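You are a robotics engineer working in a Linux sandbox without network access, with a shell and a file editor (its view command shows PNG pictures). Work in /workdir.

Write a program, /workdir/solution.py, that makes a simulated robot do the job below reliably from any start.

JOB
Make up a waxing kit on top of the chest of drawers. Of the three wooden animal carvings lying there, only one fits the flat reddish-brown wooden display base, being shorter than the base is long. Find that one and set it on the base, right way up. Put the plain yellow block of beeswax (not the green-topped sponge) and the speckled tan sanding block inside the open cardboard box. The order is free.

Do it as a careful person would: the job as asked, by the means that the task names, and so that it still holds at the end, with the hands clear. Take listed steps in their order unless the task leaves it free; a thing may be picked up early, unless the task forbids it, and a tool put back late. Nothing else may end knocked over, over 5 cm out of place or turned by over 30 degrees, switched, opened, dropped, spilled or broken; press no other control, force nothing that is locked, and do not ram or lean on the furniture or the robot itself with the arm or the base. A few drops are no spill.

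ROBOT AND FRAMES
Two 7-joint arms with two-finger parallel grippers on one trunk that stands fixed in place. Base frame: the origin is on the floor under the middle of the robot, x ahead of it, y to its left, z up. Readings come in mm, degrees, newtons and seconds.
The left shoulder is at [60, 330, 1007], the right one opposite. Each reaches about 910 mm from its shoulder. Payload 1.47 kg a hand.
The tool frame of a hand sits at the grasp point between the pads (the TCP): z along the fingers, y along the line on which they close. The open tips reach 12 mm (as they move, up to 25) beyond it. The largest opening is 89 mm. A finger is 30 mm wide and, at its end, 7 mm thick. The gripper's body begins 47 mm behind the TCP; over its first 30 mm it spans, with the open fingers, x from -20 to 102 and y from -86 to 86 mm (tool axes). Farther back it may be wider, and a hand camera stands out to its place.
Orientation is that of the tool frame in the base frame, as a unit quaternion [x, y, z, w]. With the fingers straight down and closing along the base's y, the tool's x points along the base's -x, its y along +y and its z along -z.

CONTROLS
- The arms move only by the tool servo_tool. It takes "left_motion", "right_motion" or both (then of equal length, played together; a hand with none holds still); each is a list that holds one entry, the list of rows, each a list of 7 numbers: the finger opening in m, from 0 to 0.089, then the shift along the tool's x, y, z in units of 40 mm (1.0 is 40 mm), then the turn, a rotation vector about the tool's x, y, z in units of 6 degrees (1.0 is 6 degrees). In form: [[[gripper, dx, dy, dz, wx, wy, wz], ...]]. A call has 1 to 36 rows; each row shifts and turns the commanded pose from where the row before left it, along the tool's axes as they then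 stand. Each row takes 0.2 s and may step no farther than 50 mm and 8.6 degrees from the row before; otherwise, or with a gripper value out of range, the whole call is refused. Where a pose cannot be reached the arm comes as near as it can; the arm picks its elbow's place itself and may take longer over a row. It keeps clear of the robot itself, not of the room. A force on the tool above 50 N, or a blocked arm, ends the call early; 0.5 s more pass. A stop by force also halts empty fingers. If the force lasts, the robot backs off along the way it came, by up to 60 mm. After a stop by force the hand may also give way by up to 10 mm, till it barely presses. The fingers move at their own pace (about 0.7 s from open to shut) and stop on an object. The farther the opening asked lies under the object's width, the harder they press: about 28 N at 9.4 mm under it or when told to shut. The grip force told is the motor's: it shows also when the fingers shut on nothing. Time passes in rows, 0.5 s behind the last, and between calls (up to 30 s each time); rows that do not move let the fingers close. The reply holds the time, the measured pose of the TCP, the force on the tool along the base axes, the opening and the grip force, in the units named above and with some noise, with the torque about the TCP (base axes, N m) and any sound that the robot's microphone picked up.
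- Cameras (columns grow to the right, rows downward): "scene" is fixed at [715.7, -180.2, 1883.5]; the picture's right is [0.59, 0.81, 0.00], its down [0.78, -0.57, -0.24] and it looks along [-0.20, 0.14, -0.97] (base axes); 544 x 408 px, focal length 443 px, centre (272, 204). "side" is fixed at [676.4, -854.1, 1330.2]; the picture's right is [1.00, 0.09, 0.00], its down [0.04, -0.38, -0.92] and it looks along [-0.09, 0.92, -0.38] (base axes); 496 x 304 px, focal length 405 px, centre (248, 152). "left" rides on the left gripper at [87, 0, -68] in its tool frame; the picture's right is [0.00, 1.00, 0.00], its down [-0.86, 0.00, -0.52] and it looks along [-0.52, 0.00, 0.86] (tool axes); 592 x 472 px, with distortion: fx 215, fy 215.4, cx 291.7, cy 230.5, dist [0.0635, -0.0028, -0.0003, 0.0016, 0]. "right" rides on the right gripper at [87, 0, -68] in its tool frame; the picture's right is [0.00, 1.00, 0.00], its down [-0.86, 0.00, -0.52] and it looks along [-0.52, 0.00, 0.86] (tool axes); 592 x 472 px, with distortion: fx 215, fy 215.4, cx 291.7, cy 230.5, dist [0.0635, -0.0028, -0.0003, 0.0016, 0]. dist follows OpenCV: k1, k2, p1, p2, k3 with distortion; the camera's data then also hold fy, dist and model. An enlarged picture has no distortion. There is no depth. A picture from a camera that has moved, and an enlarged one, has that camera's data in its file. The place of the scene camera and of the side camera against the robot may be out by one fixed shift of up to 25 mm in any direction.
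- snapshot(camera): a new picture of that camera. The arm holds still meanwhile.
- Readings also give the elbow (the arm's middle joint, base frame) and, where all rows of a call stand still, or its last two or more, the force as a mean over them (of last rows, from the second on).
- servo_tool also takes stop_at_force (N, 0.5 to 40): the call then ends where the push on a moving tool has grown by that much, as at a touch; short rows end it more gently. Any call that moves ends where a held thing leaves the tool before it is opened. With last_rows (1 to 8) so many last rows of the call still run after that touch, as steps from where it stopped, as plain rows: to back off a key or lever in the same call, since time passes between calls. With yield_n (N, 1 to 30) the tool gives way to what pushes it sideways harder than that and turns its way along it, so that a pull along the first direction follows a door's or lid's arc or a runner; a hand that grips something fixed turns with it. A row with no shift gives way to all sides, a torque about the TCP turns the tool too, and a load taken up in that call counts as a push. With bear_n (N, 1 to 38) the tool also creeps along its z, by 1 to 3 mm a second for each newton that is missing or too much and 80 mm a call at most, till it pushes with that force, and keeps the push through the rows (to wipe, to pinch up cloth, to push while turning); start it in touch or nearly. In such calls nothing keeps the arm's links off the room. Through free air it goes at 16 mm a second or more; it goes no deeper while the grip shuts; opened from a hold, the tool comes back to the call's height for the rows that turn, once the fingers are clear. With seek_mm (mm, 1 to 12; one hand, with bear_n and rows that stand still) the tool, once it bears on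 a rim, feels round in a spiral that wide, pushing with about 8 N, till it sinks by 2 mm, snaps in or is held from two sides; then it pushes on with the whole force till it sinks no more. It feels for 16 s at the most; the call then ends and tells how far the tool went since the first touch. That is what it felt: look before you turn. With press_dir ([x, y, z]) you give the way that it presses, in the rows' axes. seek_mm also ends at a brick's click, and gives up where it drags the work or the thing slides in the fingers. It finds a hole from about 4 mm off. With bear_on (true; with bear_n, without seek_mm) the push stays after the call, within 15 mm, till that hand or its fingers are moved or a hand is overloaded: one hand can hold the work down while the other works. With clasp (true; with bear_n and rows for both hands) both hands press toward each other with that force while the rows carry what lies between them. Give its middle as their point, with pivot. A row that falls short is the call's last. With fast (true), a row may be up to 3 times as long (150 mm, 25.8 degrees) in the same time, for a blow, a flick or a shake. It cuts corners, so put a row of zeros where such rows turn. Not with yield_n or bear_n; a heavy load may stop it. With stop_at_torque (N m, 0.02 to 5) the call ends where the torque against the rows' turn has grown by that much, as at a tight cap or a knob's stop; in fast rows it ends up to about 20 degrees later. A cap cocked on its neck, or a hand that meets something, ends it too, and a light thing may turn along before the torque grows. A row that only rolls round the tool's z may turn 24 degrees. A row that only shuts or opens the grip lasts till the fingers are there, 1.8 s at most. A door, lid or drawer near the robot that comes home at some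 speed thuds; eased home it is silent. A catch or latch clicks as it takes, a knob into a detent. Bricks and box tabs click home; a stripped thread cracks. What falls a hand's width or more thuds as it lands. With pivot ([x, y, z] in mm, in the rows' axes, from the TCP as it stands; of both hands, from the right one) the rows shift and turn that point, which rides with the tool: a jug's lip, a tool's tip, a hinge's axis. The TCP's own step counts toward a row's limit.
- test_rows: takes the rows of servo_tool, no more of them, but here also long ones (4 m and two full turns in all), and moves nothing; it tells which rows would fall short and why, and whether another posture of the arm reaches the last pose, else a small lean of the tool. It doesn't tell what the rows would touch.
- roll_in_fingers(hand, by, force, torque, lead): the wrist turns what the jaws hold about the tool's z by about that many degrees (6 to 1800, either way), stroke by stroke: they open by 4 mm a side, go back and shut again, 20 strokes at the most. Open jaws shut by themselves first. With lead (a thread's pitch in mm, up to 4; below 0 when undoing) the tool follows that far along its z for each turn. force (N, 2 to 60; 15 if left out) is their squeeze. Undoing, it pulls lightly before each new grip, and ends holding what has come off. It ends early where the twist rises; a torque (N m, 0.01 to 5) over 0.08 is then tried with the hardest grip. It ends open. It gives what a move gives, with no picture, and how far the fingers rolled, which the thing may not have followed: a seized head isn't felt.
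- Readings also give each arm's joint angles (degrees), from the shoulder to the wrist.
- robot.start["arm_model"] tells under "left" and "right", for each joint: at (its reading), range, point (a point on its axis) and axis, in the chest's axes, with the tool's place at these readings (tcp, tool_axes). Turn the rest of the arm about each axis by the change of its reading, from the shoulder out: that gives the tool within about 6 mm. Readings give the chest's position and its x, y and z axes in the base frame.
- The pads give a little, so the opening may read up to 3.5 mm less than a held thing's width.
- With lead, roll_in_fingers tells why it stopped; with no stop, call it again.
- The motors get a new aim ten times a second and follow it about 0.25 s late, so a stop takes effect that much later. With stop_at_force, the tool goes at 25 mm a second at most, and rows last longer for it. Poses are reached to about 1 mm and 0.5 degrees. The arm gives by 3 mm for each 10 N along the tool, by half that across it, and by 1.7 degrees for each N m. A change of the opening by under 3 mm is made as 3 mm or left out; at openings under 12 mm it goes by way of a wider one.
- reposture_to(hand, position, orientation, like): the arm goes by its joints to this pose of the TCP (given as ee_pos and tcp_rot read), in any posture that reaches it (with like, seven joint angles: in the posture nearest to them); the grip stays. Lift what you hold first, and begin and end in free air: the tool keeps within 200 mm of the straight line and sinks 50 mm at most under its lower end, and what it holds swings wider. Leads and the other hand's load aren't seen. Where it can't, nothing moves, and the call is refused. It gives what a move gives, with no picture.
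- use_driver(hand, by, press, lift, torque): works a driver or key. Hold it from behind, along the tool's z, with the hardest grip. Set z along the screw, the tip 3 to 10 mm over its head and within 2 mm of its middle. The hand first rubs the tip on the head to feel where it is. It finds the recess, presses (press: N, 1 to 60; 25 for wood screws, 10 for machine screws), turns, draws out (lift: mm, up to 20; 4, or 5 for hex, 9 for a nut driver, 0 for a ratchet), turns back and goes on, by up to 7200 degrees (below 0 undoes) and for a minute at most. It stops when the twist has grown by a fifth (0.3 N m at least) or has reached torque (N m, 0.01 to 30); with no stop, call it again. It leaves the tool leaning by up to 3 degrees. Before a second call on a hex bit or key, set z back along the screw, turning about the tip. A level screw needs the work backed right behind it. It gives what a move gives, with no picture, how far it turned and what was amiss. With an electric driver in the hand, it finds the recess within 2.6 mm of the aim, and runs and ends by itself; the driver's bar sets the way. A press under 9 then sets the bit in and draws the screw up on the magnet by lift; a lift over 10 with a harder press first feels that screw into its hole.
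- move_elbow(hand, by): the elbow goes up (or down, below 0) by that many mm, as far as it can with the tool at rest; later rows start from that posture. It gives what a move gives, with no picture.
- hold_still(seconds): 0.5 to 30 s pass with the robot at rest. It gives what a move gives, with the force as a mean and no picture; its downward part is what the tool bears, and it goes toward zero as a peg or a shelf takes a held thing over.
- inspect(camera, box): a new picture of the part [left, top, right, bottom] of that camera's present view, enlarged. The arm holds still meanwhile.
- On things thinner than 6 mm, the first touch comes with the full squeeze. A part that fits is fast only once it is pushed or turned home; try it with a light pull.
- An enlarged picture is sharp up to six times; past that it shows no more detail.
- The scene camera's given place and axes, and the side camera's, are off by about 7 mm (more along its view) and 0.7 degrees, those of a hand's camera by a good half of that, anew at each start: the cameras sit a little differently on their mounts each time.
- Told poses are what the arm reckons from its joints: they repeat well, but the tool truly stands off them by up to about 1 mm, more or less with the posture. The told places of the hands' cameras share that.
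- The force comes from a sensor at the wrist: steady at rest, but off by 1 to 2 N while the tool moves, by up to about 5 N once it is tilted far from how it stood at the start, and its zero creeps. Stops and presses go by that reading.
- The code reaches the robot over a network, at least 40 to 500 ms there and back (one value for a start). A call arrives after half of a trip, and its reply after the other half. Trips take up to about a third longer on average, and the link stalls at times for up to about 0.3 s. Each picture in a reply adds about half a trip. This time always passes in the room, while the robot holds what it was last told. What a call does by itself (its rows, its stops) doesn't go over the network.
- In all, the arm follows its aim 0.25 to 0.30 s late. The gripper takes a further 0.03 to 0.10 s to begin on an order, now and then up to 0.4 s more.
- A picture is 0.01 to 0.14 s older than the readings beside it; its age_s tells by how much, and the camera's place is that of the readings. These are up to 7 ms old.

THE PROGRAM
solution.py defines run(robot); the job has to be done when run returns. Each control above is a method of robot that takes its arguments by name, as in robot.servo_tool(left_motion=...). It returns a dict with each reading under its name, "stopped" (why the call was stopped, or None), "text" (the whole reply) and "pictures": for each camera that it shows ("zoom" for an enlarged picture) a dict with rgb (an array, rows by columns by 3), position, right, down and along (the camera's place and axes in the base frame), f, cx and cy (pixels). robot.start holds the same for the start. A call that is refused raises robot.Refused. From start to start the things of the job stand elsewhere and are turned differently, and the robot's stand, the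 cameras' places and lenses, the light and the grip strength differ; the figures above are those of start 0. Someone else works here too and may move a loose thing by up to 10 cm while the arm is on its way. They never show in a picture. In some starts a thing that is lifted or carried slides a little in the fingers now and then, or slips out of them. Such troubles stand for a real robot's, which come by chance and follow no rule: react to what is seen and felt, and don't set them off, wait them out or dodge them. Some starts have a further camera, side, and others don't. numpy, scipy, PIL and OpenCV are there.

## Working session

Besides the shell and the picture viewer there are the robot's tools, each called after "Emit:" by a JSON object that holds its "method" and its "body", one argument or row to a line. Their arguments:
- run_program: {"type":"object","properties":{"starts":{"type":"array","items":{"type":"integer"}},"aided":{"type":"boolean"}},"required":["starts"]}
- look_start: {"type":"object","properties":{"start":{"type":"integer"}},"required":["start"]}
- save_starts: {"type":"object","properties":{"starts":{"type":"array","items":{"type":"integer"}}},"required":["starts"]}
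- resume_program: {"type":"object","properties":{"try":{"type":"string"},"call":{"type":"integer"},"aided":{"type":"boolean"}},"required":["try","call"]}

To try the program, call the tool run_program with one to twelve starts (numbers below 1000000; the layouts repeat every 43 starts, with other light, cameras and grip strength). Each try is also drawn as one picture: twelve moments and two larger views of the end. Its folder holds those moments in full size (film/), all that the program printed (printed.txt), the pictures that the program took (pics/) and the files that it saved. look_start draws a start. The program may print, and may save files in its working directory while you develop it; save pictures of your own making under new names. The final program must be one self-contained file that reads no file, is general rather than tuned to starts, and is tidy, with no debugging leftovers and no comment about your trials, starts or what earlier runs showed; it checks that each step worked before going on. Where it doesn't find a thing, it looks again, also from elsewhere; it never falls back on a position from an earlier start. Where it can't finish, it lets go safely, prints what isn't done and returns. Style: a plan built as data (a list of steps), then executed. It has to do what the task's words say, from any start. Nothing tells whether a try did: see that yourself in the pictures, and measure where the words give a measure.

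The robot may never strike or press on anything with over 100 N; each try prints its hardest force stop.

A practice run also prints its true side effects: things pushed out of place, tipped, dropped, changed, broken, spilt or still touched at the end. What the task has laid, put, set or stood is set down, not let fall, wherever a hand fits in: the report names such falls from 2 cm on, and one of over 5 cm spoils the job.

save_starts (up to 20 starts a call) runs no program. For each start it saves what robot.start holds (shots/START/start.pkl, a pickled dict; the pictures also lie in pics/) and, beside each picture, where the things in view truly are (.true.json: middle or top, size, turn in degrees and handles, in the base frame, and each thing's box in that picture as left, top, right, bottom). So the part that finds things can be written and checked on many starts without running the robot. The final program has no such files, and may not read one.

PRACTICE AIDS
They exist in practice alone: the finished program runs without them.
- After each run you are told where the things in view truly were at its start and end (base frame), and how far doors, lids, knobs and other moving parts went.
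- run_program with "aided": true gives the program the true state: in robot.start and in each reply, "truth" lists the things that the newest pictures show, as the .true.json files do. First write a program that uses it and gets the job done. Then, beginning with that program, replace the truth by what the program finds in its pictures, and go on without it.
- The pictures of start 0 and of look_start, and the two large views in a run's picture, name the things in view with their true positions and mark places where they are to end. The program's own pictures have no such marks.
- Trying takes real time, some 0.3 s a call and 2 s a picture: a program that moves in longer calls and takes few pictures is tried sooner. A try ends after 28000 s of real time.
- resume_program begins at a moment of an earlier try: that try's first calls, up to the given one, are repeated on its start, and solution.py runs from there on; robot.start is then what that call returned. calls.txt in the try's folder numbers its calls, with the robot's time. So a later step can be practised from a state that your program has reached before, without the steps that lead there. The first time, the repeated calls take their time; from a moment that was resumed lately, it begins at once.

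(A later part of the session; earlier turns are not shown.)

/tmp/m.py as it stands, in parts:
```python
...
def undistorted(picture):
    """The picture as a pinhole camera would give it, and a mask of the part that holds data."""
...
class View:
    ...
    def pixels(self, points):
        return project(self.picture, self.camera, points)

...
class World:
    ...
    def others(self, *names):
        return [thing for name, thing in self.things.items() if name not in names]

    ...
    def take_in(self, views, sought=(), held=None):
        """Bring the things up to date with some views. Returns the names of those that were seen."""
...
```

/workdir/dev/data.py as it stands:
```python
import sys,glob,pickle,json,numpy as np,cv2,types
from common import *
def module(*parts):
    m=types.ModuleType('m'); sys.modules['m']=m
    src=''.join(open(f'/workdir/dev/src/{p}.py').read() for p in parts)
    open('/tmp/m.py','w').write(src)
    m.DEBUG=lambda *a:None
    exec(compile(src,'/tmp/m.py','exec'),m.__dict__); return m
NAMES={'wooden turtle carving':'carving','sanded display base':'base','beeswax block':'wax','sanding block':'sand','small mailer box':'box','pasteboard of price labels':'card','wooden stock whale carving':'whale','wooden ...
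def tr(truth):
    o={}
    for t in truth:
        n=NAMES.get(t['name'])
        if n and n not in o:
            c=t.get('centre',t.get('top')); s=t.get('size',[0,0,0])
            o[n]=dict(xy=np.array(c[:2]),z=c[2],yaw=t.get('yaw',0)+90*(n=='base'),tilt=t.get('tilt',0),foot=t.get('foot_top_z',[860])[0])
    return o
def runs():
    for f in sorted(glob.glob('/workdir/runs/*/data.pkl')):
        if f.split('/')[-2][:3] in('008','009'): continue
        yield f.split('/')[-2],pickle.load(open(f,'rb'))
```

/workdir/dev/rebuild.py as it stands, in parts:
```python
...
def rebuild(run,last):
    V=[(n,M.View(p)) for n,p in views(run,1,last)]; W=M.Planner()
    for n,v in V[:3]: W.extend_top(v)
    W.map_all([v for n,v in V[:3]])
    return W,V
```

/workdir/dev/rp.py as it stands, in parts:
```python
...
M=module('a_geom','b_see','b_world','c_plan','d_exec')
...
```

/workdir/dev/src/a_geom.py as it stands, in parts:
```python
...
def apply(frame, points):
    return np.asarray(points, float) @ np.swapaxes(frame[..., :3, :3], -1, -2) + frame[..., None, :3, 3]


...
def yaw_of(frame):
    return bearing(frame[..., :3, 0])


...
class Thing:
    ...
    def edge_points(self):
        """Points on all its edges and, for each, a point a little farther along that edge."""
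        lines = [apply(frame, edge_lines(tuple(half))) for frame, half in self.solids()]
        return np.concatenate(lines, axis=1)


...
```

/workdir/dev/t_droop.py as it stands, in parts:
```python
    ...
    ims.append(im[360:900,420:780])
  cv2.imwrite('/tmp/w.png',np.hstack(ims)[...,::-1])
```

View /workdir/runs/043_start15601/film.png

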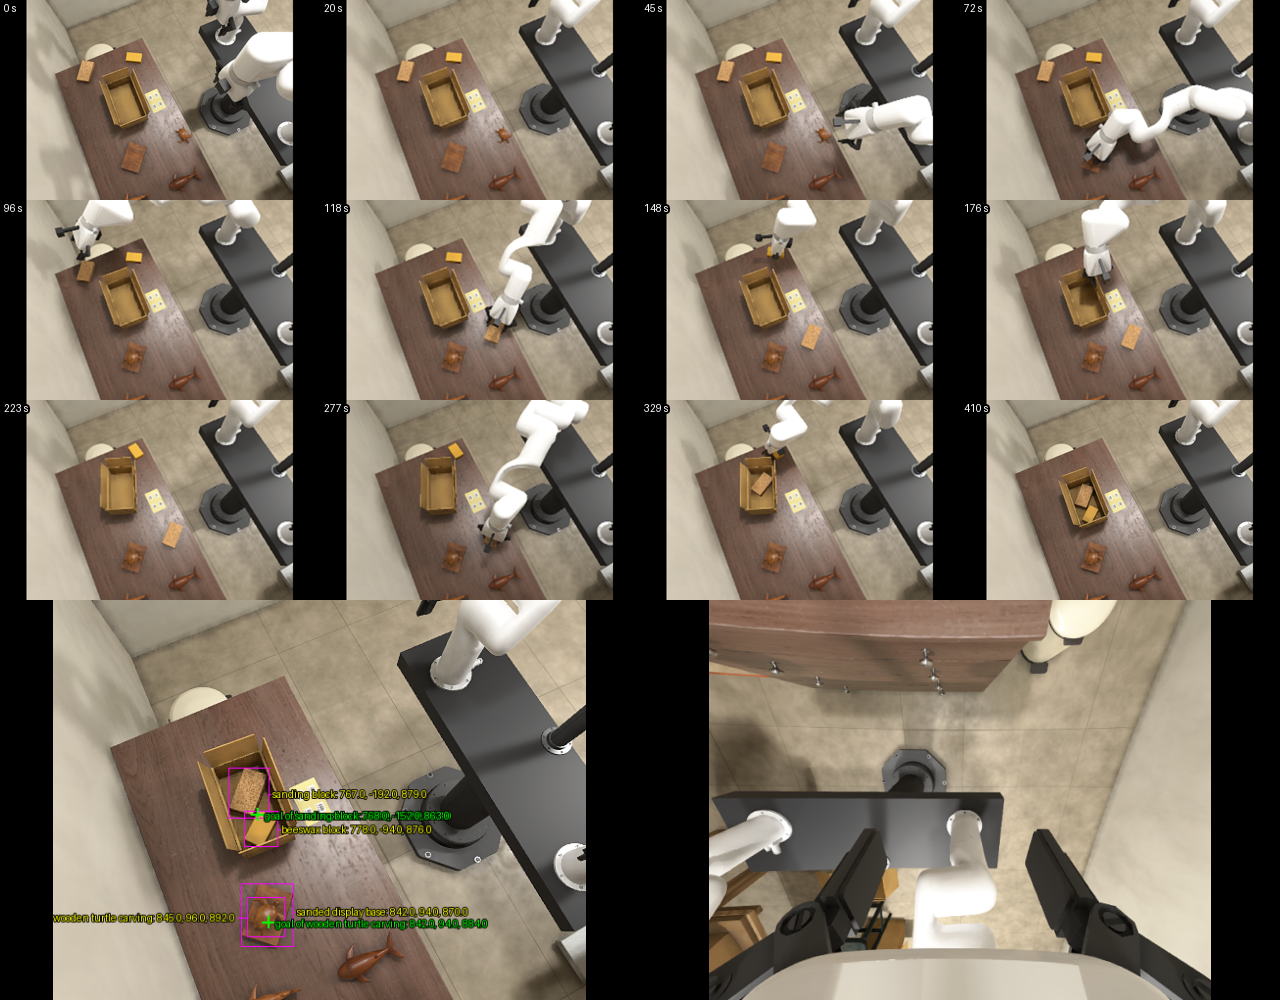

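Emit:
{"method": "run_program", "body": {
  "starts": [17205,17337,17469,17601,17733,17865,17997,18129,18261,18393,18525,18657]
}}

```text
start 17205: the program ran to its end; ended at 642 s after 390 calls; force stops 0; side effects: none; picture: runs/044_start17205/film.png
truly, at the start (base frame, mm): wooden turtle carving middle [555.0, 176.0, 872.0], turned -156.0 degrees; sanded display base middle [697.0, 145.0, 870.0], turned -104.0 degrees; beeswax block middle [607.0, -203.0, 872.0], turned -92.0 degrees; small mailer box top [882.0, -60.0, 863.0], turned 76.0 degrees; sanding block middle [714.0, -327.0, 875.0], turned -24.0 degrees; turtle price label middle [572.0, -60.0, 861.0], turned -90.0 degrees; whale price label middle [604.0, -60.0, 861.0], turned -90.0 degrees; pasteboard of price labels middle [588.0, -85.0, 861.0], turned 0.0 degrees; dolphin price label middle [572.0, -110.0, 861.0], turned -90.0 degrees; shark price label middle [604.0, -110.0, 861.0], turned -90.0 degrees; wooden stock whale carving middle [630.0, 305.0, 879.0], turned 0.0 degrees
truly, at the end (base frame, mm): wooden turtle carving middle [580.0, 226.0, 872.0], turned -158.0 degrees; sanded display base middle [697.0, 145.0, 870.0], turned -104.0 degrees; beeswax block middle [896.0, -3.0, 876.0], turned -151.0 degrees; small mailer box top [878.0, -60.0, 863.0], turned 76.0 degrees; sanding block middle [870.0, -98.0, 879.0], turned 36.0 degrees
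truly, parts that move: small mailer box back long flap turns from 0 (shut) to 110 (open) degrees: 100 at the start, 100 to 101.5 on the way, 101.5 at the end; small mailer box first short flap turns from 0 (shut) to 110 (open) degrees: 98 at the start, 98 to 101.2 on the way, 101 at the end; small mailer box second short flap turns from 0 (shut) to 110 (open) degrees: 102 at the start, 102 to 102.1 on the way, 102.1 at the end; small mailer box front long flap turns from 0 (shut) to 110 (open) degrees: 104 at the start, 104 to 105.5 on the way, 105.5 at the end; top chest drawer slides from 0 (shut) to 393 (open) mm: 0 at the start, 0 to 0 on the way, 0 at the end
e display base: there is no room for the hand to move the carving.
Trying to set the carving that fits on the display base: there is no room for the hand to move the carving.
Trying to set the carving that fits on the display base: there is no room for the hand to move the carving.
Trying to set the carving that fits on the display base: there is no room for the hand to move the carving.
Trying to set the carving that fits on the display base: there is no room for the hand to move the carving.
Trying to set the carving that fits on the display base: there is no room for the hand to move the carving.
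Trying to set the carving that fits on the display base: there is no room for the hand to move the carving.
Trying to set the carving that fits on the display base: there is no room for the hand to move the carving.
Trying to set the carving that fits on the display base: there is no room for the hand to move the carving.
Trying to set the carving that fits on the display base: there is no room for the hand to move the carving.
Trying to set the carving that fits on the display base: there is no room for the hand to move the carving.
Trying to set the carving that fits on the display base: there is no room for the hand to move the carving.
Trying to set the carving that fits on the display base: there is no room for the hand to move the carving.
Trying to set the carving that fits on the display base: there is no room for the hand to move the carving.
Trying to set the carving that fits on the display base: there is no room for the hand to move the carving.
Trying to set the carving that fits on the display base: there is no room for the hand to move the carving.
Trying to set the carving that fits on the display base: there is no room for the hand to move the carving.
Trying to set the carving that fits on the display base: there is no room for the hand to move the carving.
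Trying to set the carving that fits on the display base: there is no room for the hand to move the carving.
Trying to set the carving that fits on the display base: there is no room for the hand to move the carving.
Trying to set the carving that fits on the display base: there is no room for the hand to move the carving.
Trying to set the carving that fits on the display base: there is no room for the hand to move the carving.
Trying to set the carving that fits on the display base: there is no room for the hand to move the carving.
Not done: set the carving that fits on the display base.

start 17337: the program ran to its end; ended at 302 s after 155 calls; force stops 0; side effects: none; picture: runs/044_start17337/film.png
truly, at the start (base frame, mm): wooden turtle carving middle [642.0, 125.0, 872.0], turned 60.0 degrees; sanded display base middle [785.0, 172.0, 870.0], turned 79.0 degrees; beeswax block middle [712.0, -102.0, 872.0], turned -169.0 degrees; small mailer box top [878.0, -67.0, 863.0], turned 119.0 degrees; sanding block middle [594.0, -257.0, 875.0], turned -121.0 degrees; turtle price label middle [622.0, 17.0, 861.0], turned -90.0 degrees; dolphin price label middle [622.0, -33.0, 861.0], turned -90.0 degrees
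truly, at the end (base frame, mm): wooden turtle carving middle [784.0, 172.0, 892.0], turned -12.0 degrees; sanded display base middle [785.0, 172.0, 870.0], turned 79.0 degrees; beeswax block middle [911.0, -115.0, 876.0], turned 166.0 degrees; small mailer box top [878.0, -68.0, 863.0], turned 119.0 degrees; sanding block middle [862.0, -31.0, 879.0], turned -22.0 degrees
truly, parts that move: small mailer box second short flap turns from 0 (shut) to 110 (open) degrees: 102 at the start, 101 to 102 on the way, 101.3 at the end; small mailer box back long flap turns from 0 (shut) to 110 (open) degrees: 100 at the start, 100 to 101.1 on the way, 101 at the end; small mailer box front long flap turns from 0 (shut) to 110 (open) degrees: 104 at the start, 104 to 105.6 on the way, 105.6 at the end; small mailer box first short flap turns from 0 (shut) to 110 (open) degrees: 98 at the start, 98 to 99 on the way, 99 at the end; top chest drawer slides from 0 (shut) to 393 (open) mm: 0 at the start, 0 to 0 on the way, 0 at the end; second chest drawer slides from 0 (shut) to 393 (open) mm: 0 at the start, 0 to 0 on the way, 0 at the end
The waxing kit is made up.

start 17469: the program ran to its end; ended at 651 s after 362 calls; force stops 0; side effects: none; picture: runs/044_start17469/film.png
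truly, at the start (base frame, mm): wooden turtle carving middle [552.0, 157.0, 872.0], turned 143.0 degrees; sanded display base middle [704.0, 170.0, 870.0], turned 151.0 degrees; beeswax block middle [592.0, -319.0, 872.0], turned 158.0 degrees; small mailer box top [777.0, -57.0, 863.0], turned 66.0 degrees; sanding block middle [806.0, -372.0, 875.0], turned -133.0 degrees; turtle price label middle [572.0, 11.0, 861.0], turned -90.0 degrees; dolphin price label middle [572.0, -39.0, 861.0], turned -90.0 degrees; pasteboard of price labels middle [588.0, -14.0, 861.0], turned 0.0 degrees; whale price label middle [604.0, 11.0, 861.0], turned -90.0 degrees; small mailer box back long flap middle [713.0, -28.0, 973.0], turned to 100.0 degrees (shut 0.0, open 110.0); shark price label middle [604.0, -39.0, 861.0], turned -90.0 degrees; small mailer box first short flap middle [730.0, -161.0, 969.0], turned to 98.0 degrees (shut 0.0, open 110.0)
truly, at the end (base frame, mm): wooden turtle carving middle [705.0, 169.0, 892.0], turned -118.0 degrees; sanded display base middle [704.0, 170.0, 870.0], turned 151.0 degrees; beeswax block middle [798.0, -2.0, 876.0], turned -161.0 degrees; small mailer box top [777.0, -57.0, 863.0], turned 66.0 degrees; sanding block middle [764.0, -93.0, 895.0], turned -154.0 degrees
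truly, parts that move: small mailer box back long flap turns from 0 (shut) to 110 (open) degrees: 100 at the start, 100 to 105.2 on the way, 100.6 at the end; small mailer box first short flap turns from 0 (shut) to 110 (open) degrees: 98 at the start, 98 to 98 on the way, 98 at the end; small mailer box second short flap turns from 0 (shut) to 110 (open) degrees: 102 at the start, 102 to 102.1 on the way, 102.1 at the end; small mailer box front long flap turns from 0 (shut) to 110 (open) degrees: 104 at the start, 104 to 104.2 on the way, 104.2 at the end; top chest drawer slides from 0 (shut) to 393 (open) mm: 0 at the start, 0 to 0 on the way, 0 at the end
Trying to put the sanding block in the box: the sanding block slipped out of the fingers.
Trying to put the sanding block in the box: the sanding block slipped out of the fingers.
Trying to put the sanding block in the box: the sanding block was not found.
Trying to put the sanding block in the box: the sanding block was not found.
The waxing kit is made up.

start 17601: the program ran to its end; ended at 202 s after 117 calls; force stops 0; side effects: none; picture: runs/044_start17601/film.png
truly, at the start (base frame, mm): wooden turtle carving middle [371.0, 393.0, 872.0], turned 135.0 degrees; sanded display base middle [475.0, 681.0, 870.0], turned -36.0 degrees; beeswax block middle [766.0, 206.0, 872.0], turned 51.0 degrees; small mailer box top [608.0, 502.0, 863.0], turned 72.0 degrees; sanding block middle [732.0, 336.0, 875.0], turned 10.0 degrees; small mailer box back long flap middle [541.0, 523.0, 973.0], turned to 100.0 degrees (shut 0.0, open 110.0); small mailer box first short flap middle [574.0, 393.0, 969.0], turned to 98.0 degrees (shut 0.0, open 110.0); small mailer box front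 long flap middle [677.0, 480.0, 973.0], turned to 104.0 degrees (shut 0.0, open 110.0); whale price label middle [484.0, 370.0, 861.0], turned -45.0 degrees; turtle price label middle [462.0, 347.0, 861.0], turned -45.0 degrees; pasteboard of price labels middle [491.0, 341.0, 861.0], turned 45.0 degrees; small mailer box second short flap middle [643.0, 613.0, 968.0], turned to 102.0 degrees (shut 0.0, open 110.0); small mailer box middle [608.0, 502.0, 897.0], turned 72.0 degrees; shark price label middle [520.0, 334.0, 861.0], turned -45.0 degrees; dolphin price label middle [497.0, 312.0, 861.0], turned -45.0 degrees; wooden stock whale carving middle [245.0, 646.0, 879.0], turned 45.0 degrees
truly, at the end (base frame, mm): wooden turtle carving middle [478.0, 686.0, 892.0], turned -126.0 degrees; sanded display base middle [475.0, 681.0, 870.0], turned -36.0 degrees; beeswax block middle [627.0, 558.0, 876.0], turned 25.0 degrees; small mailer box top [608.0, 502.0, 863.0], turned 72.0 degrees; sanding block middle [598.0, 467.0, 879.0], turned 32.0 degrees; small mailer box first short flap middle [574.0, 393.0, 969.0], turned to 98.0 degrees (shut 0.0, open 110.0); turtle price label middle [462.0, 347.0, 861.0], turned -45.0 degrees; small mailer box back long flap middle [540.0, 523.0, 973.0], turned to 101.6 degrees (shut 0.0, open 110.0); dolphin price label middle [497.0, 312.0, 861.0], turned -45.0 degrees; pasteboard of price labels middle [491.0, 341.0, 861.0], turned 45.0 degrees; whale price label middle [484.0, 370.0, 861.0], turned -45.0 degrees; shark price label middle [520.0, 334.0, 861.0], turned -45.0 degrees
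truly, parts that move: small mailer box back long flap turns from 0 (shut) to 110 (open) degrees: 100 at the start, 100 to 101.6 on the way, 101.6 at the end; small mailer box first short flap turns from 0 (shut) to 110 (open) degrees: 98 at the start, 98 to 98 on the way, 98 at the end; small mailer box front long flap turns from 0 (shut) to 110 (open) degrees: 104 at the start, 104 to 104 on the way, 104 at the end; small mailer box second short flap turns from 0 (shut) to 110 (open) degrees: 102 at the start, 102 to 102 on the way, 102 at the end; top chest drawer slides from 0 (shut) to 393 (open) mm: 0 at the start, 0 to 0 on the way, 0 at the end
Trying to set the carving that fits on the display base: the short carving is not to be seen where it was.
The waxing kit is made up.

start 17733: the program ran to its end; ended at 357 s after 168 calls; force stops 0; side effects: none; picture: runs/044_start17733/film.png
truly, at the start (base frame, mm): wooden turtle carving middle [629.0, 251.0, 872.0], turned -101.0 degrees; sanded display base middle [813.0, 231.0, 870.0], turned 156.0 degrees; beeswax block middle [574.0, -233.0, 872.0], turned 145.0 degrees; small mailer box top [869.0, 19.0, 863.0], turned -131.0 degrees; sanding block middle [558.0, -365.0, 875.0], turned 169.0 degrees; dolphin price label middle [572.0, -3.0, 861.0], turned -90.0 degrees; shark price label middle [604.0, -3.0, 861.0], turned -90.0 degrees; pasteboard of price labels middle [588.0, 22.0, 861.0], turned 0.0 degrees; turtle price label middle [572.0, 47.0, 861.0], turned -90.0 degrees; whale price label middle [604.0, 47.0, 861.0], turned -90.0 degrees
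truly, at the end (base frame, mm): wooden turtle carving middle [809.0, 229.0, 892.0], turned 62.0 degrees; sanded display base middle [813.0, 231.0, 870.0], turned 156.0 degrees; beeswax block middle [913.0, 58.0, 876.0], turned -179.0 degrees; small mailer box top [870.0, 19.0, 863.0], turned -131.0 degrees; sanding block middle [843.0, -13.0, 879.0], turned -171.0 degrees
truly, parts that move: small mailer box second short flap turns from 0 (shut) to 110 (open) degrees: 102 at the start, 102 to 102.1 on the way, 102.1 at the end; small mailer box front long flap turns from 0 (shut) to 110 (open) degrees: 104 at the start, 100.3 to 104 on the way, 101 at the end; small mailer box back long flap turns from 0 (shut) to 110 (open) degrees: 100 at the start, 100 to 101.7 on the way, 101.7 at the end; small mailer box first short flap turns from 0 (shut) to 110 (open) degrees: 98 at the start, 98 to 99.6 on the way, 99.6 at the end; top chest drawer slides from 0 (shut) to 393 (open) mm: 0 at the start, 0 to 0 on the way, 0 at the end
Trying to set the carving that fits on the display base: the short carving slipped out of the fingers.
Trying to set the carving that fits on the display base: the short carving slipped out of the fingers.
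The waxing kit is made up.

start 17865: the program ran to its end; ended at 323 s after 153 calls; force stops 0; side effects: none; picture: runs/044_start17865/film.png
truly, at the start (base frame, mm): wooden turtle carving middle [556.0, 154.0, 872.0], turned 74.0 degrees; sanded display base middle [750.0, 152.0, 870.0], turned 10.0 degrees; beeswax block middle [633.0, -218.0, 872.0], turned -147.0 degrees; small mailer box top [834.0, -91.0, 863.0], turned 132.0 degrees; sanding block middle [741.0, -323.0, 875.0], turned -167.0 degrees; dolphin price label middle [572.0, -118.0, 861.0], turned -90.0 degrees; turtle price label middle [572.0, -68.0, 861.0], turned -90.0 degrees; pasteboard of price labels middle [588.0, -93.0, 861.0], turned 0.0 degrees; shark price label middle [604.0, -118.0, 861.0], turned -90.0 degrees; whale price label middle [604.0, -68.0, 861.0], turned -90.0 degrees
truly, at the end (base frame, mm): wooden turtle carving middle [750.0, 156.0, 892.0], turned -84.0 degrees; sanded display base middle [750.0, 152.0, 870.0], turned 10.0 degrees; beeswax block middle [799.0, -45.0, 876.0], turned -95.0 degrees; small mailer box top [832.0, -93.0, 863.0], turned 131.0 degrees; sanding block middle [858.0, -120.0, 879.0], turned -88.0 degrees
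truly, parts that move: small mailer box second short flap turns from 0 (shut) to 110 (open) degrees: 102 at the start, 100.4 to 102 on the way, 101.3 at the end; small mailer box back long flap turns from 0 (shut) to 110 (open) degrees: 100 at the start, 100 to 100.1 on the way, 100.1 at the end; small mailer box front long flap turns from 0 (shut) to 110 (open) degrees: 104 at the start, 104 to 104.1 on the way, 104.1 at the end; small mailer box first short flap turns from 0 (shut) to 110 (open) degrees: 98 at the start, 98 to 98.1 on the way, 98.1 at the end; top chest drawer slides from 0 (shut) to 393 (open) mm: 0 at the start, 0 to 0 on the way, 0 at the end; second chest drawer slides from 0 (shut) to 393 (open) mm: 0 at the start, 0 to 0 on the way, 0 at the end
The waxing kit is made up.

start 17997: the program ran to its end; ended at 322 s after 191 calls; force stops 0; side effects: none; picture: runs/044_start17997/film.png
truly, at the start (base frame, mm): wooden turtle carving middle [578.0, 35.0, 872.0], turned -88.0 degrees; sanded display base middle [765.0, 119.0, 870.0], turned -7.0 degrees; beeswax block middle [755.0, -382.0, 872.0], turned 139.0 degrees; small mailer box top [787.0, -180.0, 863.0], turned -84.0 degrees; sanding block middle [606.0, -366.0, 875.0], turned -60.0 degrees; turtle price label middle [572.0, -106.0, 861.0], turned -90.0 degrees; dolphin price label middle [572.0, -156.0, 861.0], turned -90.0 degrees; whale price label middle [604.0, -106.0, 861.0], turned -90.0 degrees; pasteboard of price labels middle [588.0, -131.0, 861.0], turned 0.0 degrees; shark price label middle [604.0, -156.0, 861.0], turned -90.0 degrees; wooden stock whale carving middle [630.0, 259.0, 879.0], turned 0.0 degrees; small mailer box front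 long flap middle [715.0, -188.0, 973.0], turned to 104.0 degrees (shut 0.0, open 110.0)
truly, at the end (base frame, mm): wooden turtle carving middle [766.0, 120.0, 892.0], turned -86.0 degrees; sanded display base middle [765.0, 119.0, 870.0], turned -7.0 degrees; beeswax block middle [786.0, -121.0, 876.0], turned -130.0 degrees; small mailer box top [789.0, -180.0, 863.0], turned -83.0 degrees; sanding block middle [795.0, -218.0, 879.0], turned -123.0 degrees
truly, parts that move: small mailer box front long flap turns from 0 (shut) to 110 (open) degrees: 104 at the start, 104 to 104.1 on the way, 104.1 at the end; small mailer box first short flap turns from 0 (shut) to 110 (open) degrees: 98 at the start, 98 to 98.2 on the way, 98.2 at the end; small mailer box back long flap turns from 0 (shut) to 110 (open) degrees: 100 at the start, 100 to 103.3 on the way, 103.3 at the end; small mailer box second short flap turns from 0 (shut) to 110 (open) degrees: 102 at the start, 100.9 to 102 on the way, 101.1 at the end; top chest drawer slides from 0 (shut) to 393 (open) mm: 0 at the start, 0 to 0 on the way, 0 at the end; second chest drawer slides from 0 (shut) to 393 (open) mm: 0 at the start, 0 to 0 on the way, 0 at the end
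Trying to put the sanding block in the box: the fingers closed to 0 mm on the sanding block.
Trying to put the sanding block in the box: the sanding block slipped out of the fingers.
Trying to put the sanding block in the box: the sanding block slipped out of the fingers.
The waxing kit is made up.

start 18129: the program ran to its end; ended at 430 s after 200 calls; force stops 0; side effects: none; picture: runs/044_start18129/film.png
truly, at the start (base frame, mm): wooden turtle carving middle [565.0, 78.0, 872.0], turned -69.0 degrees; sanded display base middle [798.0, 215.0, 870.0], turned -84.0 degrees; beeswax block middle [748.0, -213.0, 872.0], turned -139.0 degrees; small mailer box top [846.0, -53.0, 863.0], turned 174.0 degrees; sanding block middle [631.0, -313.0, 875.0], turned -57.0 degrees; dolphin price label middle [572.0, -66.0, 861.0], turned -90.0 degrees
truly, at the end (base frame, mm): wooden turtle carving middle [798.0, 216.0, 892.0], turned 6.0 degrees; sanded display base middle [798.0, 215.0, 870.0], turned -84.0 degrees; beeswax block middle [905.0, -49.0, 876.0], turned -139.0 degrees; small mailer box top [845.0, -48.0, 863.0], turned 174.0 degrees; sanding block middle [808.0, -41.0, 879.0], turned 33.0 degrees
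truly, parts that move: small mailer box second short flap turns from 0 (shut) to 110 (open) degrees: 102 at the start, 100.9 to 102 on the way, 101 at the end; small mailer box front long flap turns from 0 (shut) to 110 (open) degrees: 104 at the start, 104 to 104.2 on the way, 104.2 at the end; small mailer box back long flap turns from 0 (shut) to 110 (open) degrees: 100 at the start, 100 to 100.2 on the way, 100.2 at the end; small mailer box first short flap turns from 0 (shut) to 110 (open) degrees: 98 at the start, 98 to 98.5 on the way, 98.5 at the end; top chest drawer slides from 0 (shut) to 393 (open) mm: 0 at the start, 0 to 0 on the way, 0 at the end
Trying to put the sanding block in the box: the beeswax slipped out of the fingers.
Trying to put the sanding block in the box: the beeswax slipped out of the fingers.
Trying to put the sanding block in the box: the fingers closed to 0 mm on the sanding block.
The waxing kit is made up.

start 18261: the program ran to its end; ended at 302 s after 161 calls; force stops 0; side effects: none; picture: runs/044_start18261/film.png
truly, at the start (base frame, mm): wooden turtle carving middle [604.0, 6.0, 872.0], turned -151.0 degrees; sanded display base middle [780.0, 105.0, 870.0], turned 0.0 degrees; beeswax block middle [652.0, -236.0, 872.0], turned 166.0 degrees; small mailer box top [831.0, -113.0, 863.0], turned 48.0 degrees; sanding block middle [598.0, -388.0, 875.0], turned -163.0 degrees
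truly, at the end (base frame, mm): wooden turtle carving middle [781.0, 103.0, 892.0], turned 102.0 degrees; sanded display base middle [780.0, 105.0, 870.0], turned 0.0 degrees; beeswax block middle [873.0, -75.0, 876.0], turned 1.0 degrees; small mailer box top [830.0, -115.0, 863.0], turned 48.0 degrees; sanding block middle [805.0, -146.0, 879.0], turned -172.0 degrees
truly, parts that move: small mailer box back long flap turns from 0 (shut) to 110 (open) degrees: 100 at the start, 100 to 101.3 on the way, 101.3 at the end; small mailer box first short flap turns from 0 (shut) to 110 (open) degrees: 98 at the start, 98 to 98.1 on the way, 98.1 at the end; small mailer box second short flap turns from 0 (shut) to 110 (open) degrees: 102 at the start, 102 to 103 on the way, 103 at the end; small mailer box front long flap turns from 0 (shut) to 110 (open) degrees: 104 at the start, 103.9 to 104 on the way, 104 at the end; top chest drawer slides from 0 (shut) to 393 (open) mm: 0 at the start, 0 to 0 on the way, 0 at the end
Trying to set the carving that fits on the display base: the short carving is not where it was.
The waxing kit is made up.

start 18393: the program ran to its end; ended at 180 s after 100 calls; force stops 0; side effects: none; picture: runs/044_start18393/film.png
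truly, at the start (base frame, mm): wooden turtle carving middle [358.0, 513.0, 872.0], turned 92.0 degrees; sanded display base middle [463.0, 725.0, 870.0], turned 54.0 degrees; beeswax block middle [531.0, 443.0, 872.0], turned -39.0 degrees; small mailer box top [771.0, 520.0, 863.0], turned -39.0 degrees; sanding block middle [721.0, 208.0, 875.0], turned 114.0 degrees; turtle price label middle [408.0, 415.0, 861.0], turned -45.0 degrees; dolphin price label middle [443.0, 380.0, 861.0], turned -45.0 degrees; pasteboard of price labels middle [437.0, 409.0, 861.0], turned 45.0 degrees; whale price label middle [431.0, 438.0, 861.0], turned -45.0 degrees; shark price label middle [466.0, 402.0, 861.0], turned -45.0 degrees
truly, at the end (base frame, mm): wooden turtle carving middle [466.0, 724.0, 892.0], turned 144.0 degrees; sanded display base middle [463.0, 725.0, 870.0], turned 54.0 degrees; beeswax block middle [821.0, 486.0, 876.0], turned 9.0 degrees; small mailer box top [771.0, 520.0, 863.0], turned -39.0 degrees; sanding block middle [741.0, 546.0, 879.0], turned -179.0 degrees; dolphin price label middle [443.0, 380.0, 861.0], turned -45.0 degrees; turtle price label middle [408.0, 415.0, 861.0], turned -45.0 degrees; pasteboard of price labels middle [437.0, 409.0, 861.0], turned 45.0 degrees; shark price label middle [466.0, 402.0, 861.0], turned -45.0 degrees; whale price label middle [431.0, 438.0, 861.0], turned -45.0 degrees
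truly, parts that move: small mailer box first short flap turns from 0 (shut) to 110 (open) degrees: 98 at the start, 98 to 98 on the way, 98 at the end; small mailer box front long flap turns from 0 (shut) to 110 (open) degrees: 104 at the start, 104 to 104 on the way, 104 at the end; small mailer box second short flap turns from 0 (shut) to 110 (open) degrees: 102 at the start, 102 to 104.9 on the way, 104.9 at the end; small mailer box back long flap turns from 0 (shut) to 110 (open) degrees: 100 at the start, 100 to 101.5 on the way, 101.5 at the end; top chest drawer slides from 0 (shut) to 393 (open) mm: 0 at the start, 0 to 0 on the way, 0 at the end; second chest drawer slides from 0 (shut) to 393 (open) mm: 0 at the start, 0 to 0 on the way, 0 at the end
The waxing kit is made up.

start 18525: the program ran to its end; ended at 314 s after 168 calls; force stops 0; side effects: none; picture: runs/044_start18525/film.png
truly, at the start (base frame, mm): wooden turtle carving middle [590.0, 104.0, 872.0], turned 95.0 degrees; sanded display base middle [842.0, 94.0, 870.0], turned 138.0 degrees; beeswax block middle [640.0, -368.0, 872.0], turned -31.0 degrees; small mailer box top [767.0, -151.0, 863.0], turned -93.0 degrees; sanding block middle [895.0, -401.0, 875.0], turned -125.0 degrees; small mailer box front long flap middle [694.0, -147.0, 973.0], turned to 104.0 degrees (shut 0.0, open 110.0); dolphin price label middle [622.0, -135.0, 861.0], turned -90.0 degrees; turtle price label middle [622.0, -85.0, 861.0], turned -90.0 degrees; pasteboard of price labels middle [638.0, -110.0, 861.0], turned 0.0 degrees; shark price label middle [654.0, -135.0, 861.0], turned -90.0 degrees
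truly, at the end (base frame, mm): wooden turtle carving middle [845.0, 95.0, 892.0], turned -161.0 degrees; sanded display base middle [842.0, 94.0, 870.0], turned 138.0 degrees; beeswax block middle [776.0, -92.0, 876.0], turned -141.0 degrees; small mailer box top [768.0, -150.0, 863.0], turned -94.0 degrees; sanding block middle [767.0, -189.0, 879.0], turned -133.0 degrees
truly, parts that move: small mailer box front long flap turns from 0 (shut) to 110 (open) degrees: 104 at the start, 100.9 to 104 on the way, 101 at the end; small mailer box first short flap turns from 0 (shut) to 110 (open) degrees: 98 at the start, 98 to 100.4 on the way, 100.4 at the end; small mailer box back long flap turns from 0 (shut) to 110 (open) degrees: 100 at the start, 100 to 101.7 on the way, 101.7 at the end; small mailer box second short flap turns from 0 (shut) to 110 (open) degrees: 102 at the start, 102 to 102.1 on the way, 102.1 at the end; top chest drawer slides from 0 (shut) to 393 (open) mm: 0 at the start, 0 to 0 on the way, 0 at the end
The waxing kit is made up.

start 18657: the program ran to its end; ended at 368 s after 168 calls; force stops 0; side effects: none; picture: runs/044_start18657/film.png
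truly, at the start (base frame, mm): wooden turtle carving middle [595.0, 54.0, 872.0], turned 176.0 degrees; sanded display base middle [791.0, 159.0, 870.0], turned -25.0 degrees; beeswax block middle [747.0, -98.0, 872.0], turned 49.0 degrees; small mailer box top [848.0, -275.0, 863.0], turned 33.0 degrees; sanding block middle [596.0, -395.0, 875.0], turned 53.0 degrees; turtle price label middle [587.0, -45.0, 861.0], turned -90.0 degrees; whale price label middle [619.0, -45.0, 861.0], turned -90.0 degrees; pasteboard of price labels middle [603.0, -70.0, 861.0], turned 0.0 degrees; dolphin price label middle [587.0, -95.0, 861.0], turned -90.0 degrees; shark price label middle [619.0, -95.0, 861.0], turned -90.0 degrees; wooden stock whale carving middle [645.0, 320.0, 879.0], turned 0.0 degrees
truly, at the end (base frame, mm): wooden turtle carving middle [795.0, 162.0, 892.0], turned -125.0 degrees; sanded display base middle [791.0, 159.0, 870.0], turned -25.0 degrees; beeswax block middle [898.0, -246.0, 876.0], turned -15.0 degrees; small mailer box top [847.0, -277.0, 863.0], turned 33.0 degrees; sanding block middle [816.0, -300.0, 879.0], turned -7.0 degrees
truly, parts that move: small mailer box back long flap turns from 0 (shut) to 110 (open) degrees: 100 at the start, 100 to 101.6 on the way, 100.7 at the end; small mailer box first short flap turns from 0 (shut) to 110 (open) degrees: 98 at the start, 98 to 98.1 on the way, 98.1 at the end; small mailer box front long flap turns from 0 (shut) to 110 (open) degrees: 104 at the start, 104 to 104.9 on the way, 104.9 at the end; small mailer box second short flap turns from 0 (shut) to 110 (open) degrees: 102 at the start, 102 to 102.1 on the way, 102.1 at the end; top chest drawer slides from 0 (shut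) to 393 (open) mm: 0 at the start, 0 to 0 on the way, 0 at the end; second chest drawer slides from 0 (shut) to 393 (open) mm: 0 at the start, 0 to 0 on the way, 0 at the end
Trying to put the sanding block in the box: the sanding block is not where it was.
The waxing kit is made up.
```

View /workdir/runs/044_start17205/film.png

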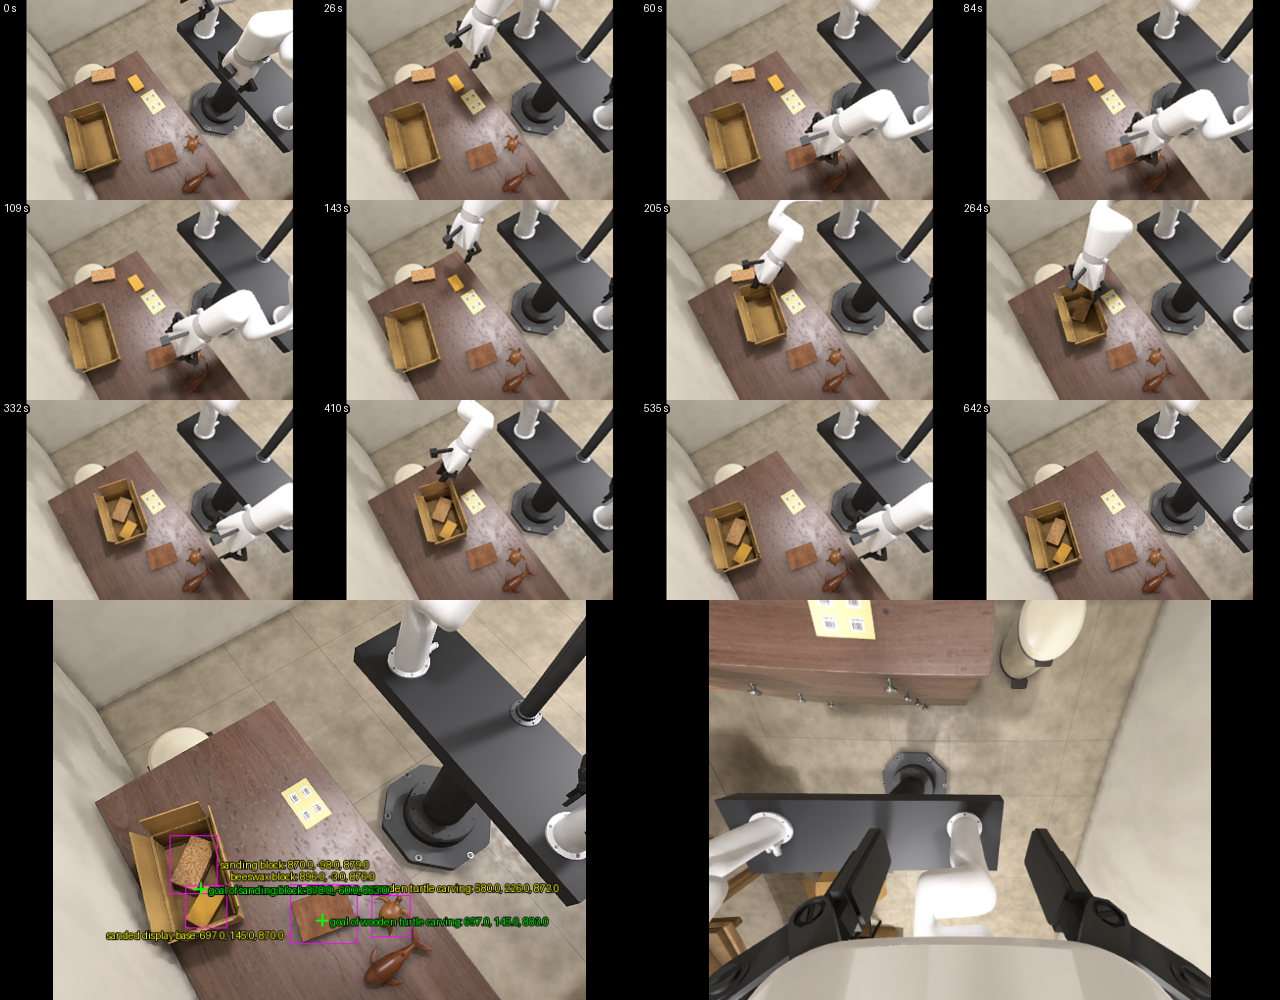

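View /workdir/runs/044_start17469/film.png

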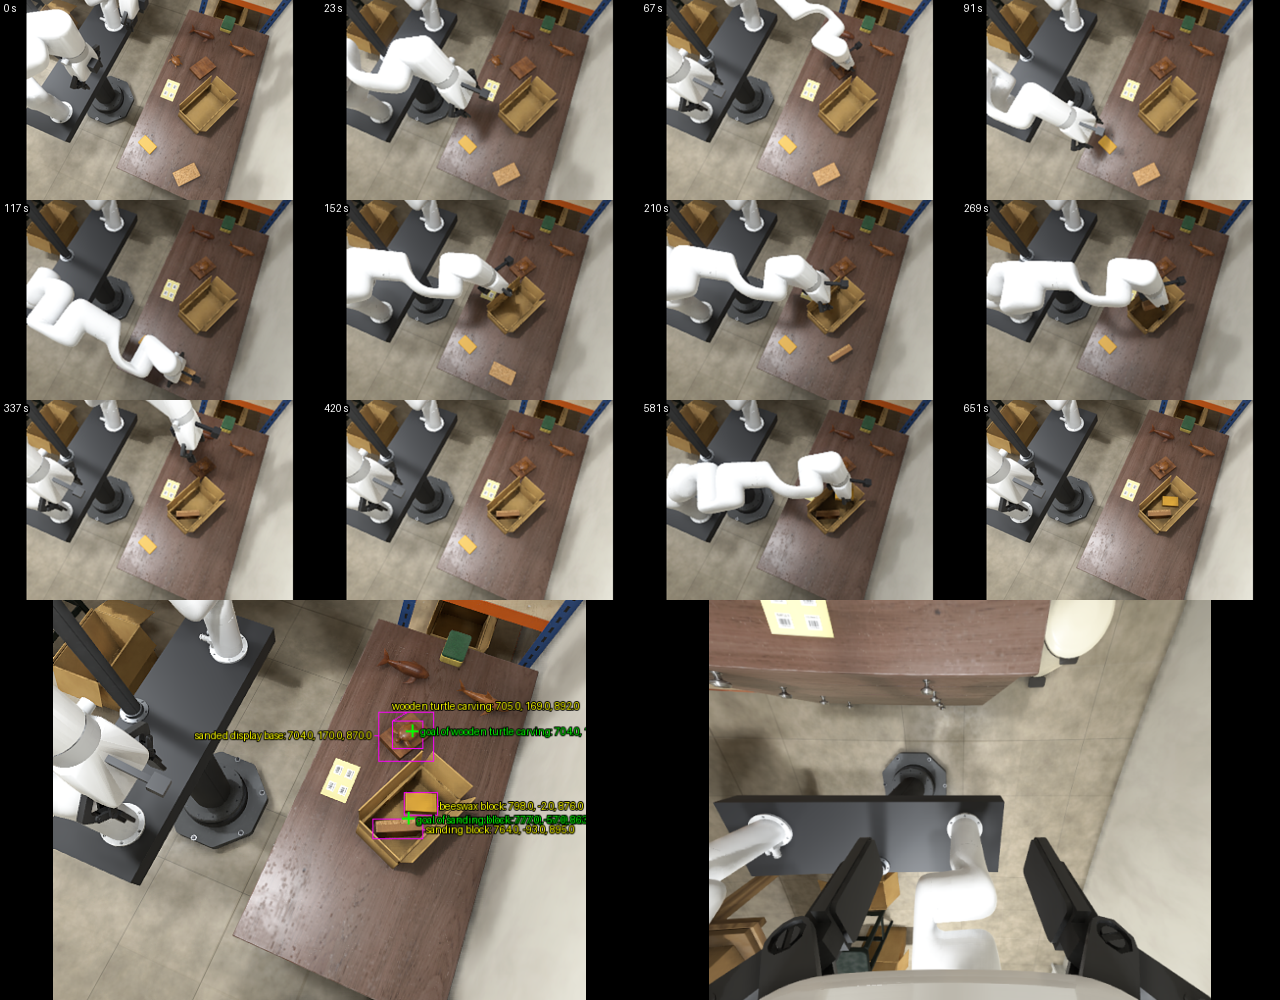

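```bash
cd /workdir; uniq -c runs/044_start17205/printed.txt; ls runs/044_start17205/pics/*.png | head -30 | xargs -n1 basename | tr '\n' ' '; echo; ls runs/044_start17469/pics/*.png | xargs -n1 basename | tr '\n' ' '; cat dev/rebuild.py; cat dev/rp.py
```

```text
      1 Trying to set the carving that fits on the display base: the short carving is not where it was.
     39 Trying to set the carving that fits on the display base: there is no room for the hand to move the carving.
      1 Not done: set the carving that fits on the display base.
000_left.png 000_right.png 000_scene.png 000_side.png 006_scene.png 009_left.png 013_left.png 018_right.png 023_left.png 027_left.png 031_left.png 039_left.png 042_left.png 046_left.png 050_left.png 053_left.png 057_left.png 061_left.png 064_left.png 068_left.png 071_left.png 075_left.png 079_left.png 083_left.png 086_left.png 090_left.png 093_left.png 097_left.png 100_left.png 105_right.png 
000_left.png 000_right.png 000_scene.png 000_side.png 005_scene.png 008_left.png 012_left.png 017_right.png 022_left.png 026_left.png 030_left.png 038_left.png 052_left.png 057_right.png 061_right.png 064_right.png 069_right.png 085_right.png 089_right.png 101_right.png 105_right.png 116_right.png 120_right.png 123_right.png 127_right.png 138_right.png 141_right.png 144_right.png 148_right.png 164_right.png 167_right.png 174_right.png 187_right.png 190_right.png 194_right.png 197_right.png 201_left.png 206_right.png 209_right.png 213_left.png 217_left.png 221_right.png 224_right.png 229_left.png 232_left.png 236_right.png 239_right.png 243_right.png 246_right.png 249_right.png 253_left.png 258_right.png 261_right.png 265_left.png 268_left.png 273_right.png 276_right.png 280_left.png 283_left.png 288_right.png 291_right.png 294_right.png 297_right.png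 300_right.png 305_left.png 309_right.png 312_right.png 316_left.png 319_left.png 324_right.png 327_right.png 331_left.png 334_left.png 339_right.png 342_right.png 345_right.png 348_right.png 352_left.png 357_right.png 360_right.png 363_right.png 369_right.png 382_right.png 385_right.png 389_right.png 399_right.png 403_left.png 408_right.png from t_card import *
def rebuild(run,last):
    V=[(n,M.View(p)) for n,p in views(run,1,last)]; W=M.Planner()
    for n,v in V[:3]: W.extend_top(v)
    W.map_all([v for n,v in V[:3]])
    return W,V
from data import *
import functools
M=module('a_geom','b_see','b_world','c_plan','d_exec')
@functools.lru_cache(4)
def rec(r):
    d=pickle.load(open(glob.glob(f'/workdir/runs/{r}*/data.pkl')[0] if '_' not in r else f'/workdir/runs/{r}/data.pkl','rb'))
    d['mounts']={h:M.camera_mount(d['start']['pictures'][h],d['start'][h+'_grip_width']) for h in('left','right')}; return d
def state(d,i):
    e=d['data'][i]; hid=M.hand_parts(e['at'],e['width']); W=None
    if 'before' in e: W=M.Planner(M.Thing(**e['top']),{k:M.Thing(**v) for k,v in e['before'].items()})
    if e['load']: hid+=[M.replace(W[e['load'][0]],at=e['at']@np.linalg.inv(e['load'][1])).hull()]
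    return e,W,M.View(e['pic'],e['at']@d['mounts'][e['hand']],hid)
def pic(e,v,W,txt=''):
    im=M.undistorted(e['pic'])[0].astype(np.uint8); im[~v.seen]=im[~v.seen]//2+np.uint8([0,0,60])
    for t in (W.others() if W else ()):
        P=M.apply(t.at,t.shape) if t.name=='carving' else t.edge_points()[0]
        for u in v.pixels(P[(P-v.camera[:3,3])@v.camera[:3,2]>5]): cv2.circle(im,(int(u[0]+.5),int(u[1]+.5)),0,(0,255,0),-1)
    return label(im,txt)
if __name__=='__main__':
    ims=[]
    for a in sys.argv[1:]:
        r,i=a.split(':'); e,W,v=state(rec(r),int(i))
        for n in e.get('sought',()):
            if n in M.LOOKS and n in W.things:
                free=v.free_of([] if n=='box' else W.present('box')); f,s=v.refine(W[n],free)
                face=v.smooth[v.cover([M.apply(f.at,f.rims(-4)[1])])&free]
                print(a,n,'shows %.2f score %.2f colour %.1f'%(v.shows(W[n],free),s,v.colour_fits(f,free)),np.median(face,0).round(2),M.apart(f.at,W[n].at))
        if W: print(a,e['sought'],W.take_in([v],e['sought'],e['load'] and e['load'][0]))
        ims.append(pic(e,v,W,a))
    save('g.png',tile(ims,min(3,len(ims))))
```

```bash
cd /workdir/dev; cat t_card.py | head -30; cat > t_tight.py <<'E'
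from rebuild import *
W,V=rebuild('044_start17205',46)
for n,v in V[3:]:
    print(n,W.take_in([v],('carving','base')))
for k,t in W.things.items(): print(k,np.round(t.xy),round(M.yaw_of(t.at)),np.round(t.size),round(t.waist),round(t.grip_at),round(t.doubt,1))
ims=[]
for n,v in (V[1],V[5],V[7]):
    im=M.undistorted(v.picture)[0].astype(np.uint8); im=cv2.resize(im,None,fx=2,fy=2)
    for t in W.others():
        P=M.apply(t.at,t.shape) if t.name=='carving' else t.edge_points()[0]
        for u in v.pixels(P[(P-v.camera[:3,3])@v.camera[:3,2]>5]): cv2.circle(im,(int(2*u[0]+1),int(2*u[1]+1)),1,(0,255,0),-1)
    ims.append(im[100:800,250:900])
cv2.imwrite('/tmp/w.png',np.hstack(ims)[...,::-1])
E
python t_tight.py
```

```text
from rp import *
import json,os
from PIL import Image
def picture(p):
    j=json.load(open(p)); j={k:(np.array(v) if isinstance(v,list) else v) for k,v in j.items()}; j['rgb']=np.array(Image.open(p[:-5]+'.png').convert('RGB')); return j
def views(run,first,last=9999):
    return [(os.path.basename(p)[:-5],picture(p)) for p in sorted(glob.glob(f'/workdir/runs/{run}/pics/*.json'),key=lambda p:int(os.path.basename(p).split('_')[0])) if first<=int(os.path.basename(p).split('_')[0])<=last and 'scene' not in p]
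if __name__=='__main__':
    wax=M.Thing('wax',M.pose(569,-112,861,70),M.SIZES['wax']); ims=[]
    for n,p in views('022_start217',95,270):
        v=M.View(p); u=v.pixels(wax.at[:3,3]+(0,0,12))
        if not(40<u[0]<550 and 40<u[1]<400) or v.doubt(wax)>3.5: continue
        f,s=v.refine(wax,v.seen); face=v.smooth[v.cover([M.apply(wax.at,wax.rims(-8)[1])])]
        print(n,'doubt %.1f score %.2f col %.1f'%(v.doubt(wax),s,v.colour_fits(f,v.seen)),np.round(M.apart(f.at,wax.at),1),np.median(face,0).round(2))
        if n[:3] in('098','139','158') or v.doubt(wax)<1.3:
            c=lambda im:im[max(0,int(u[1])-110):int(u[1])+110,max(0,int(u[0])-130):int(u[0])+130]
            g=lambda a,k:np.dstack([np.clip(128+k*a,0,255).astype(np.uint8)]*3)
            ims+=[cv2.resize(c(x),(260,220)) for x in(M.undistorted(p)[0].astype(np.uint8),g(v.colour[...,0],300),g(v.colour[...,1],150),g(v.colour[...,2],100))]
    save('g.png',tile(ims[:16],4))
023_left {'base', 'labels', 'carving', 'box'}
027_left {'base', 'labels', 'carving'}
031_left {'base', 'carving'}
039_left {'base', 'labels', 'carving', 'box'}
042_left {'base', 'labels', 'carving'}
046_left {'base', 'labels', 'carving', 'box'}
box [889. -66.] 76 [216 126  74] 0 0 5.3
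labels [589. -86.] 90 [110  70   1] 0 0 2.9
wax [ 608. -203.] 88 [80 50 25] 0 0 3.0
base [696. 147.] 166 [120  85  20] 0 0 2.0
sand [ 713. -326.] 156 [110  62  30] 0 0 4.1
carving [572. 229.] -160 [84. 81. 24.] 48 -5 2.8
0 [631. 304.] 8 [152.  86.  48.] 0 0 2.8
1 [747. 433.] 90 [107.  84.  48.] 0 0 3.5
2 [873. 292.] 156 [143.  73.  48.] 0 0 4.5
```

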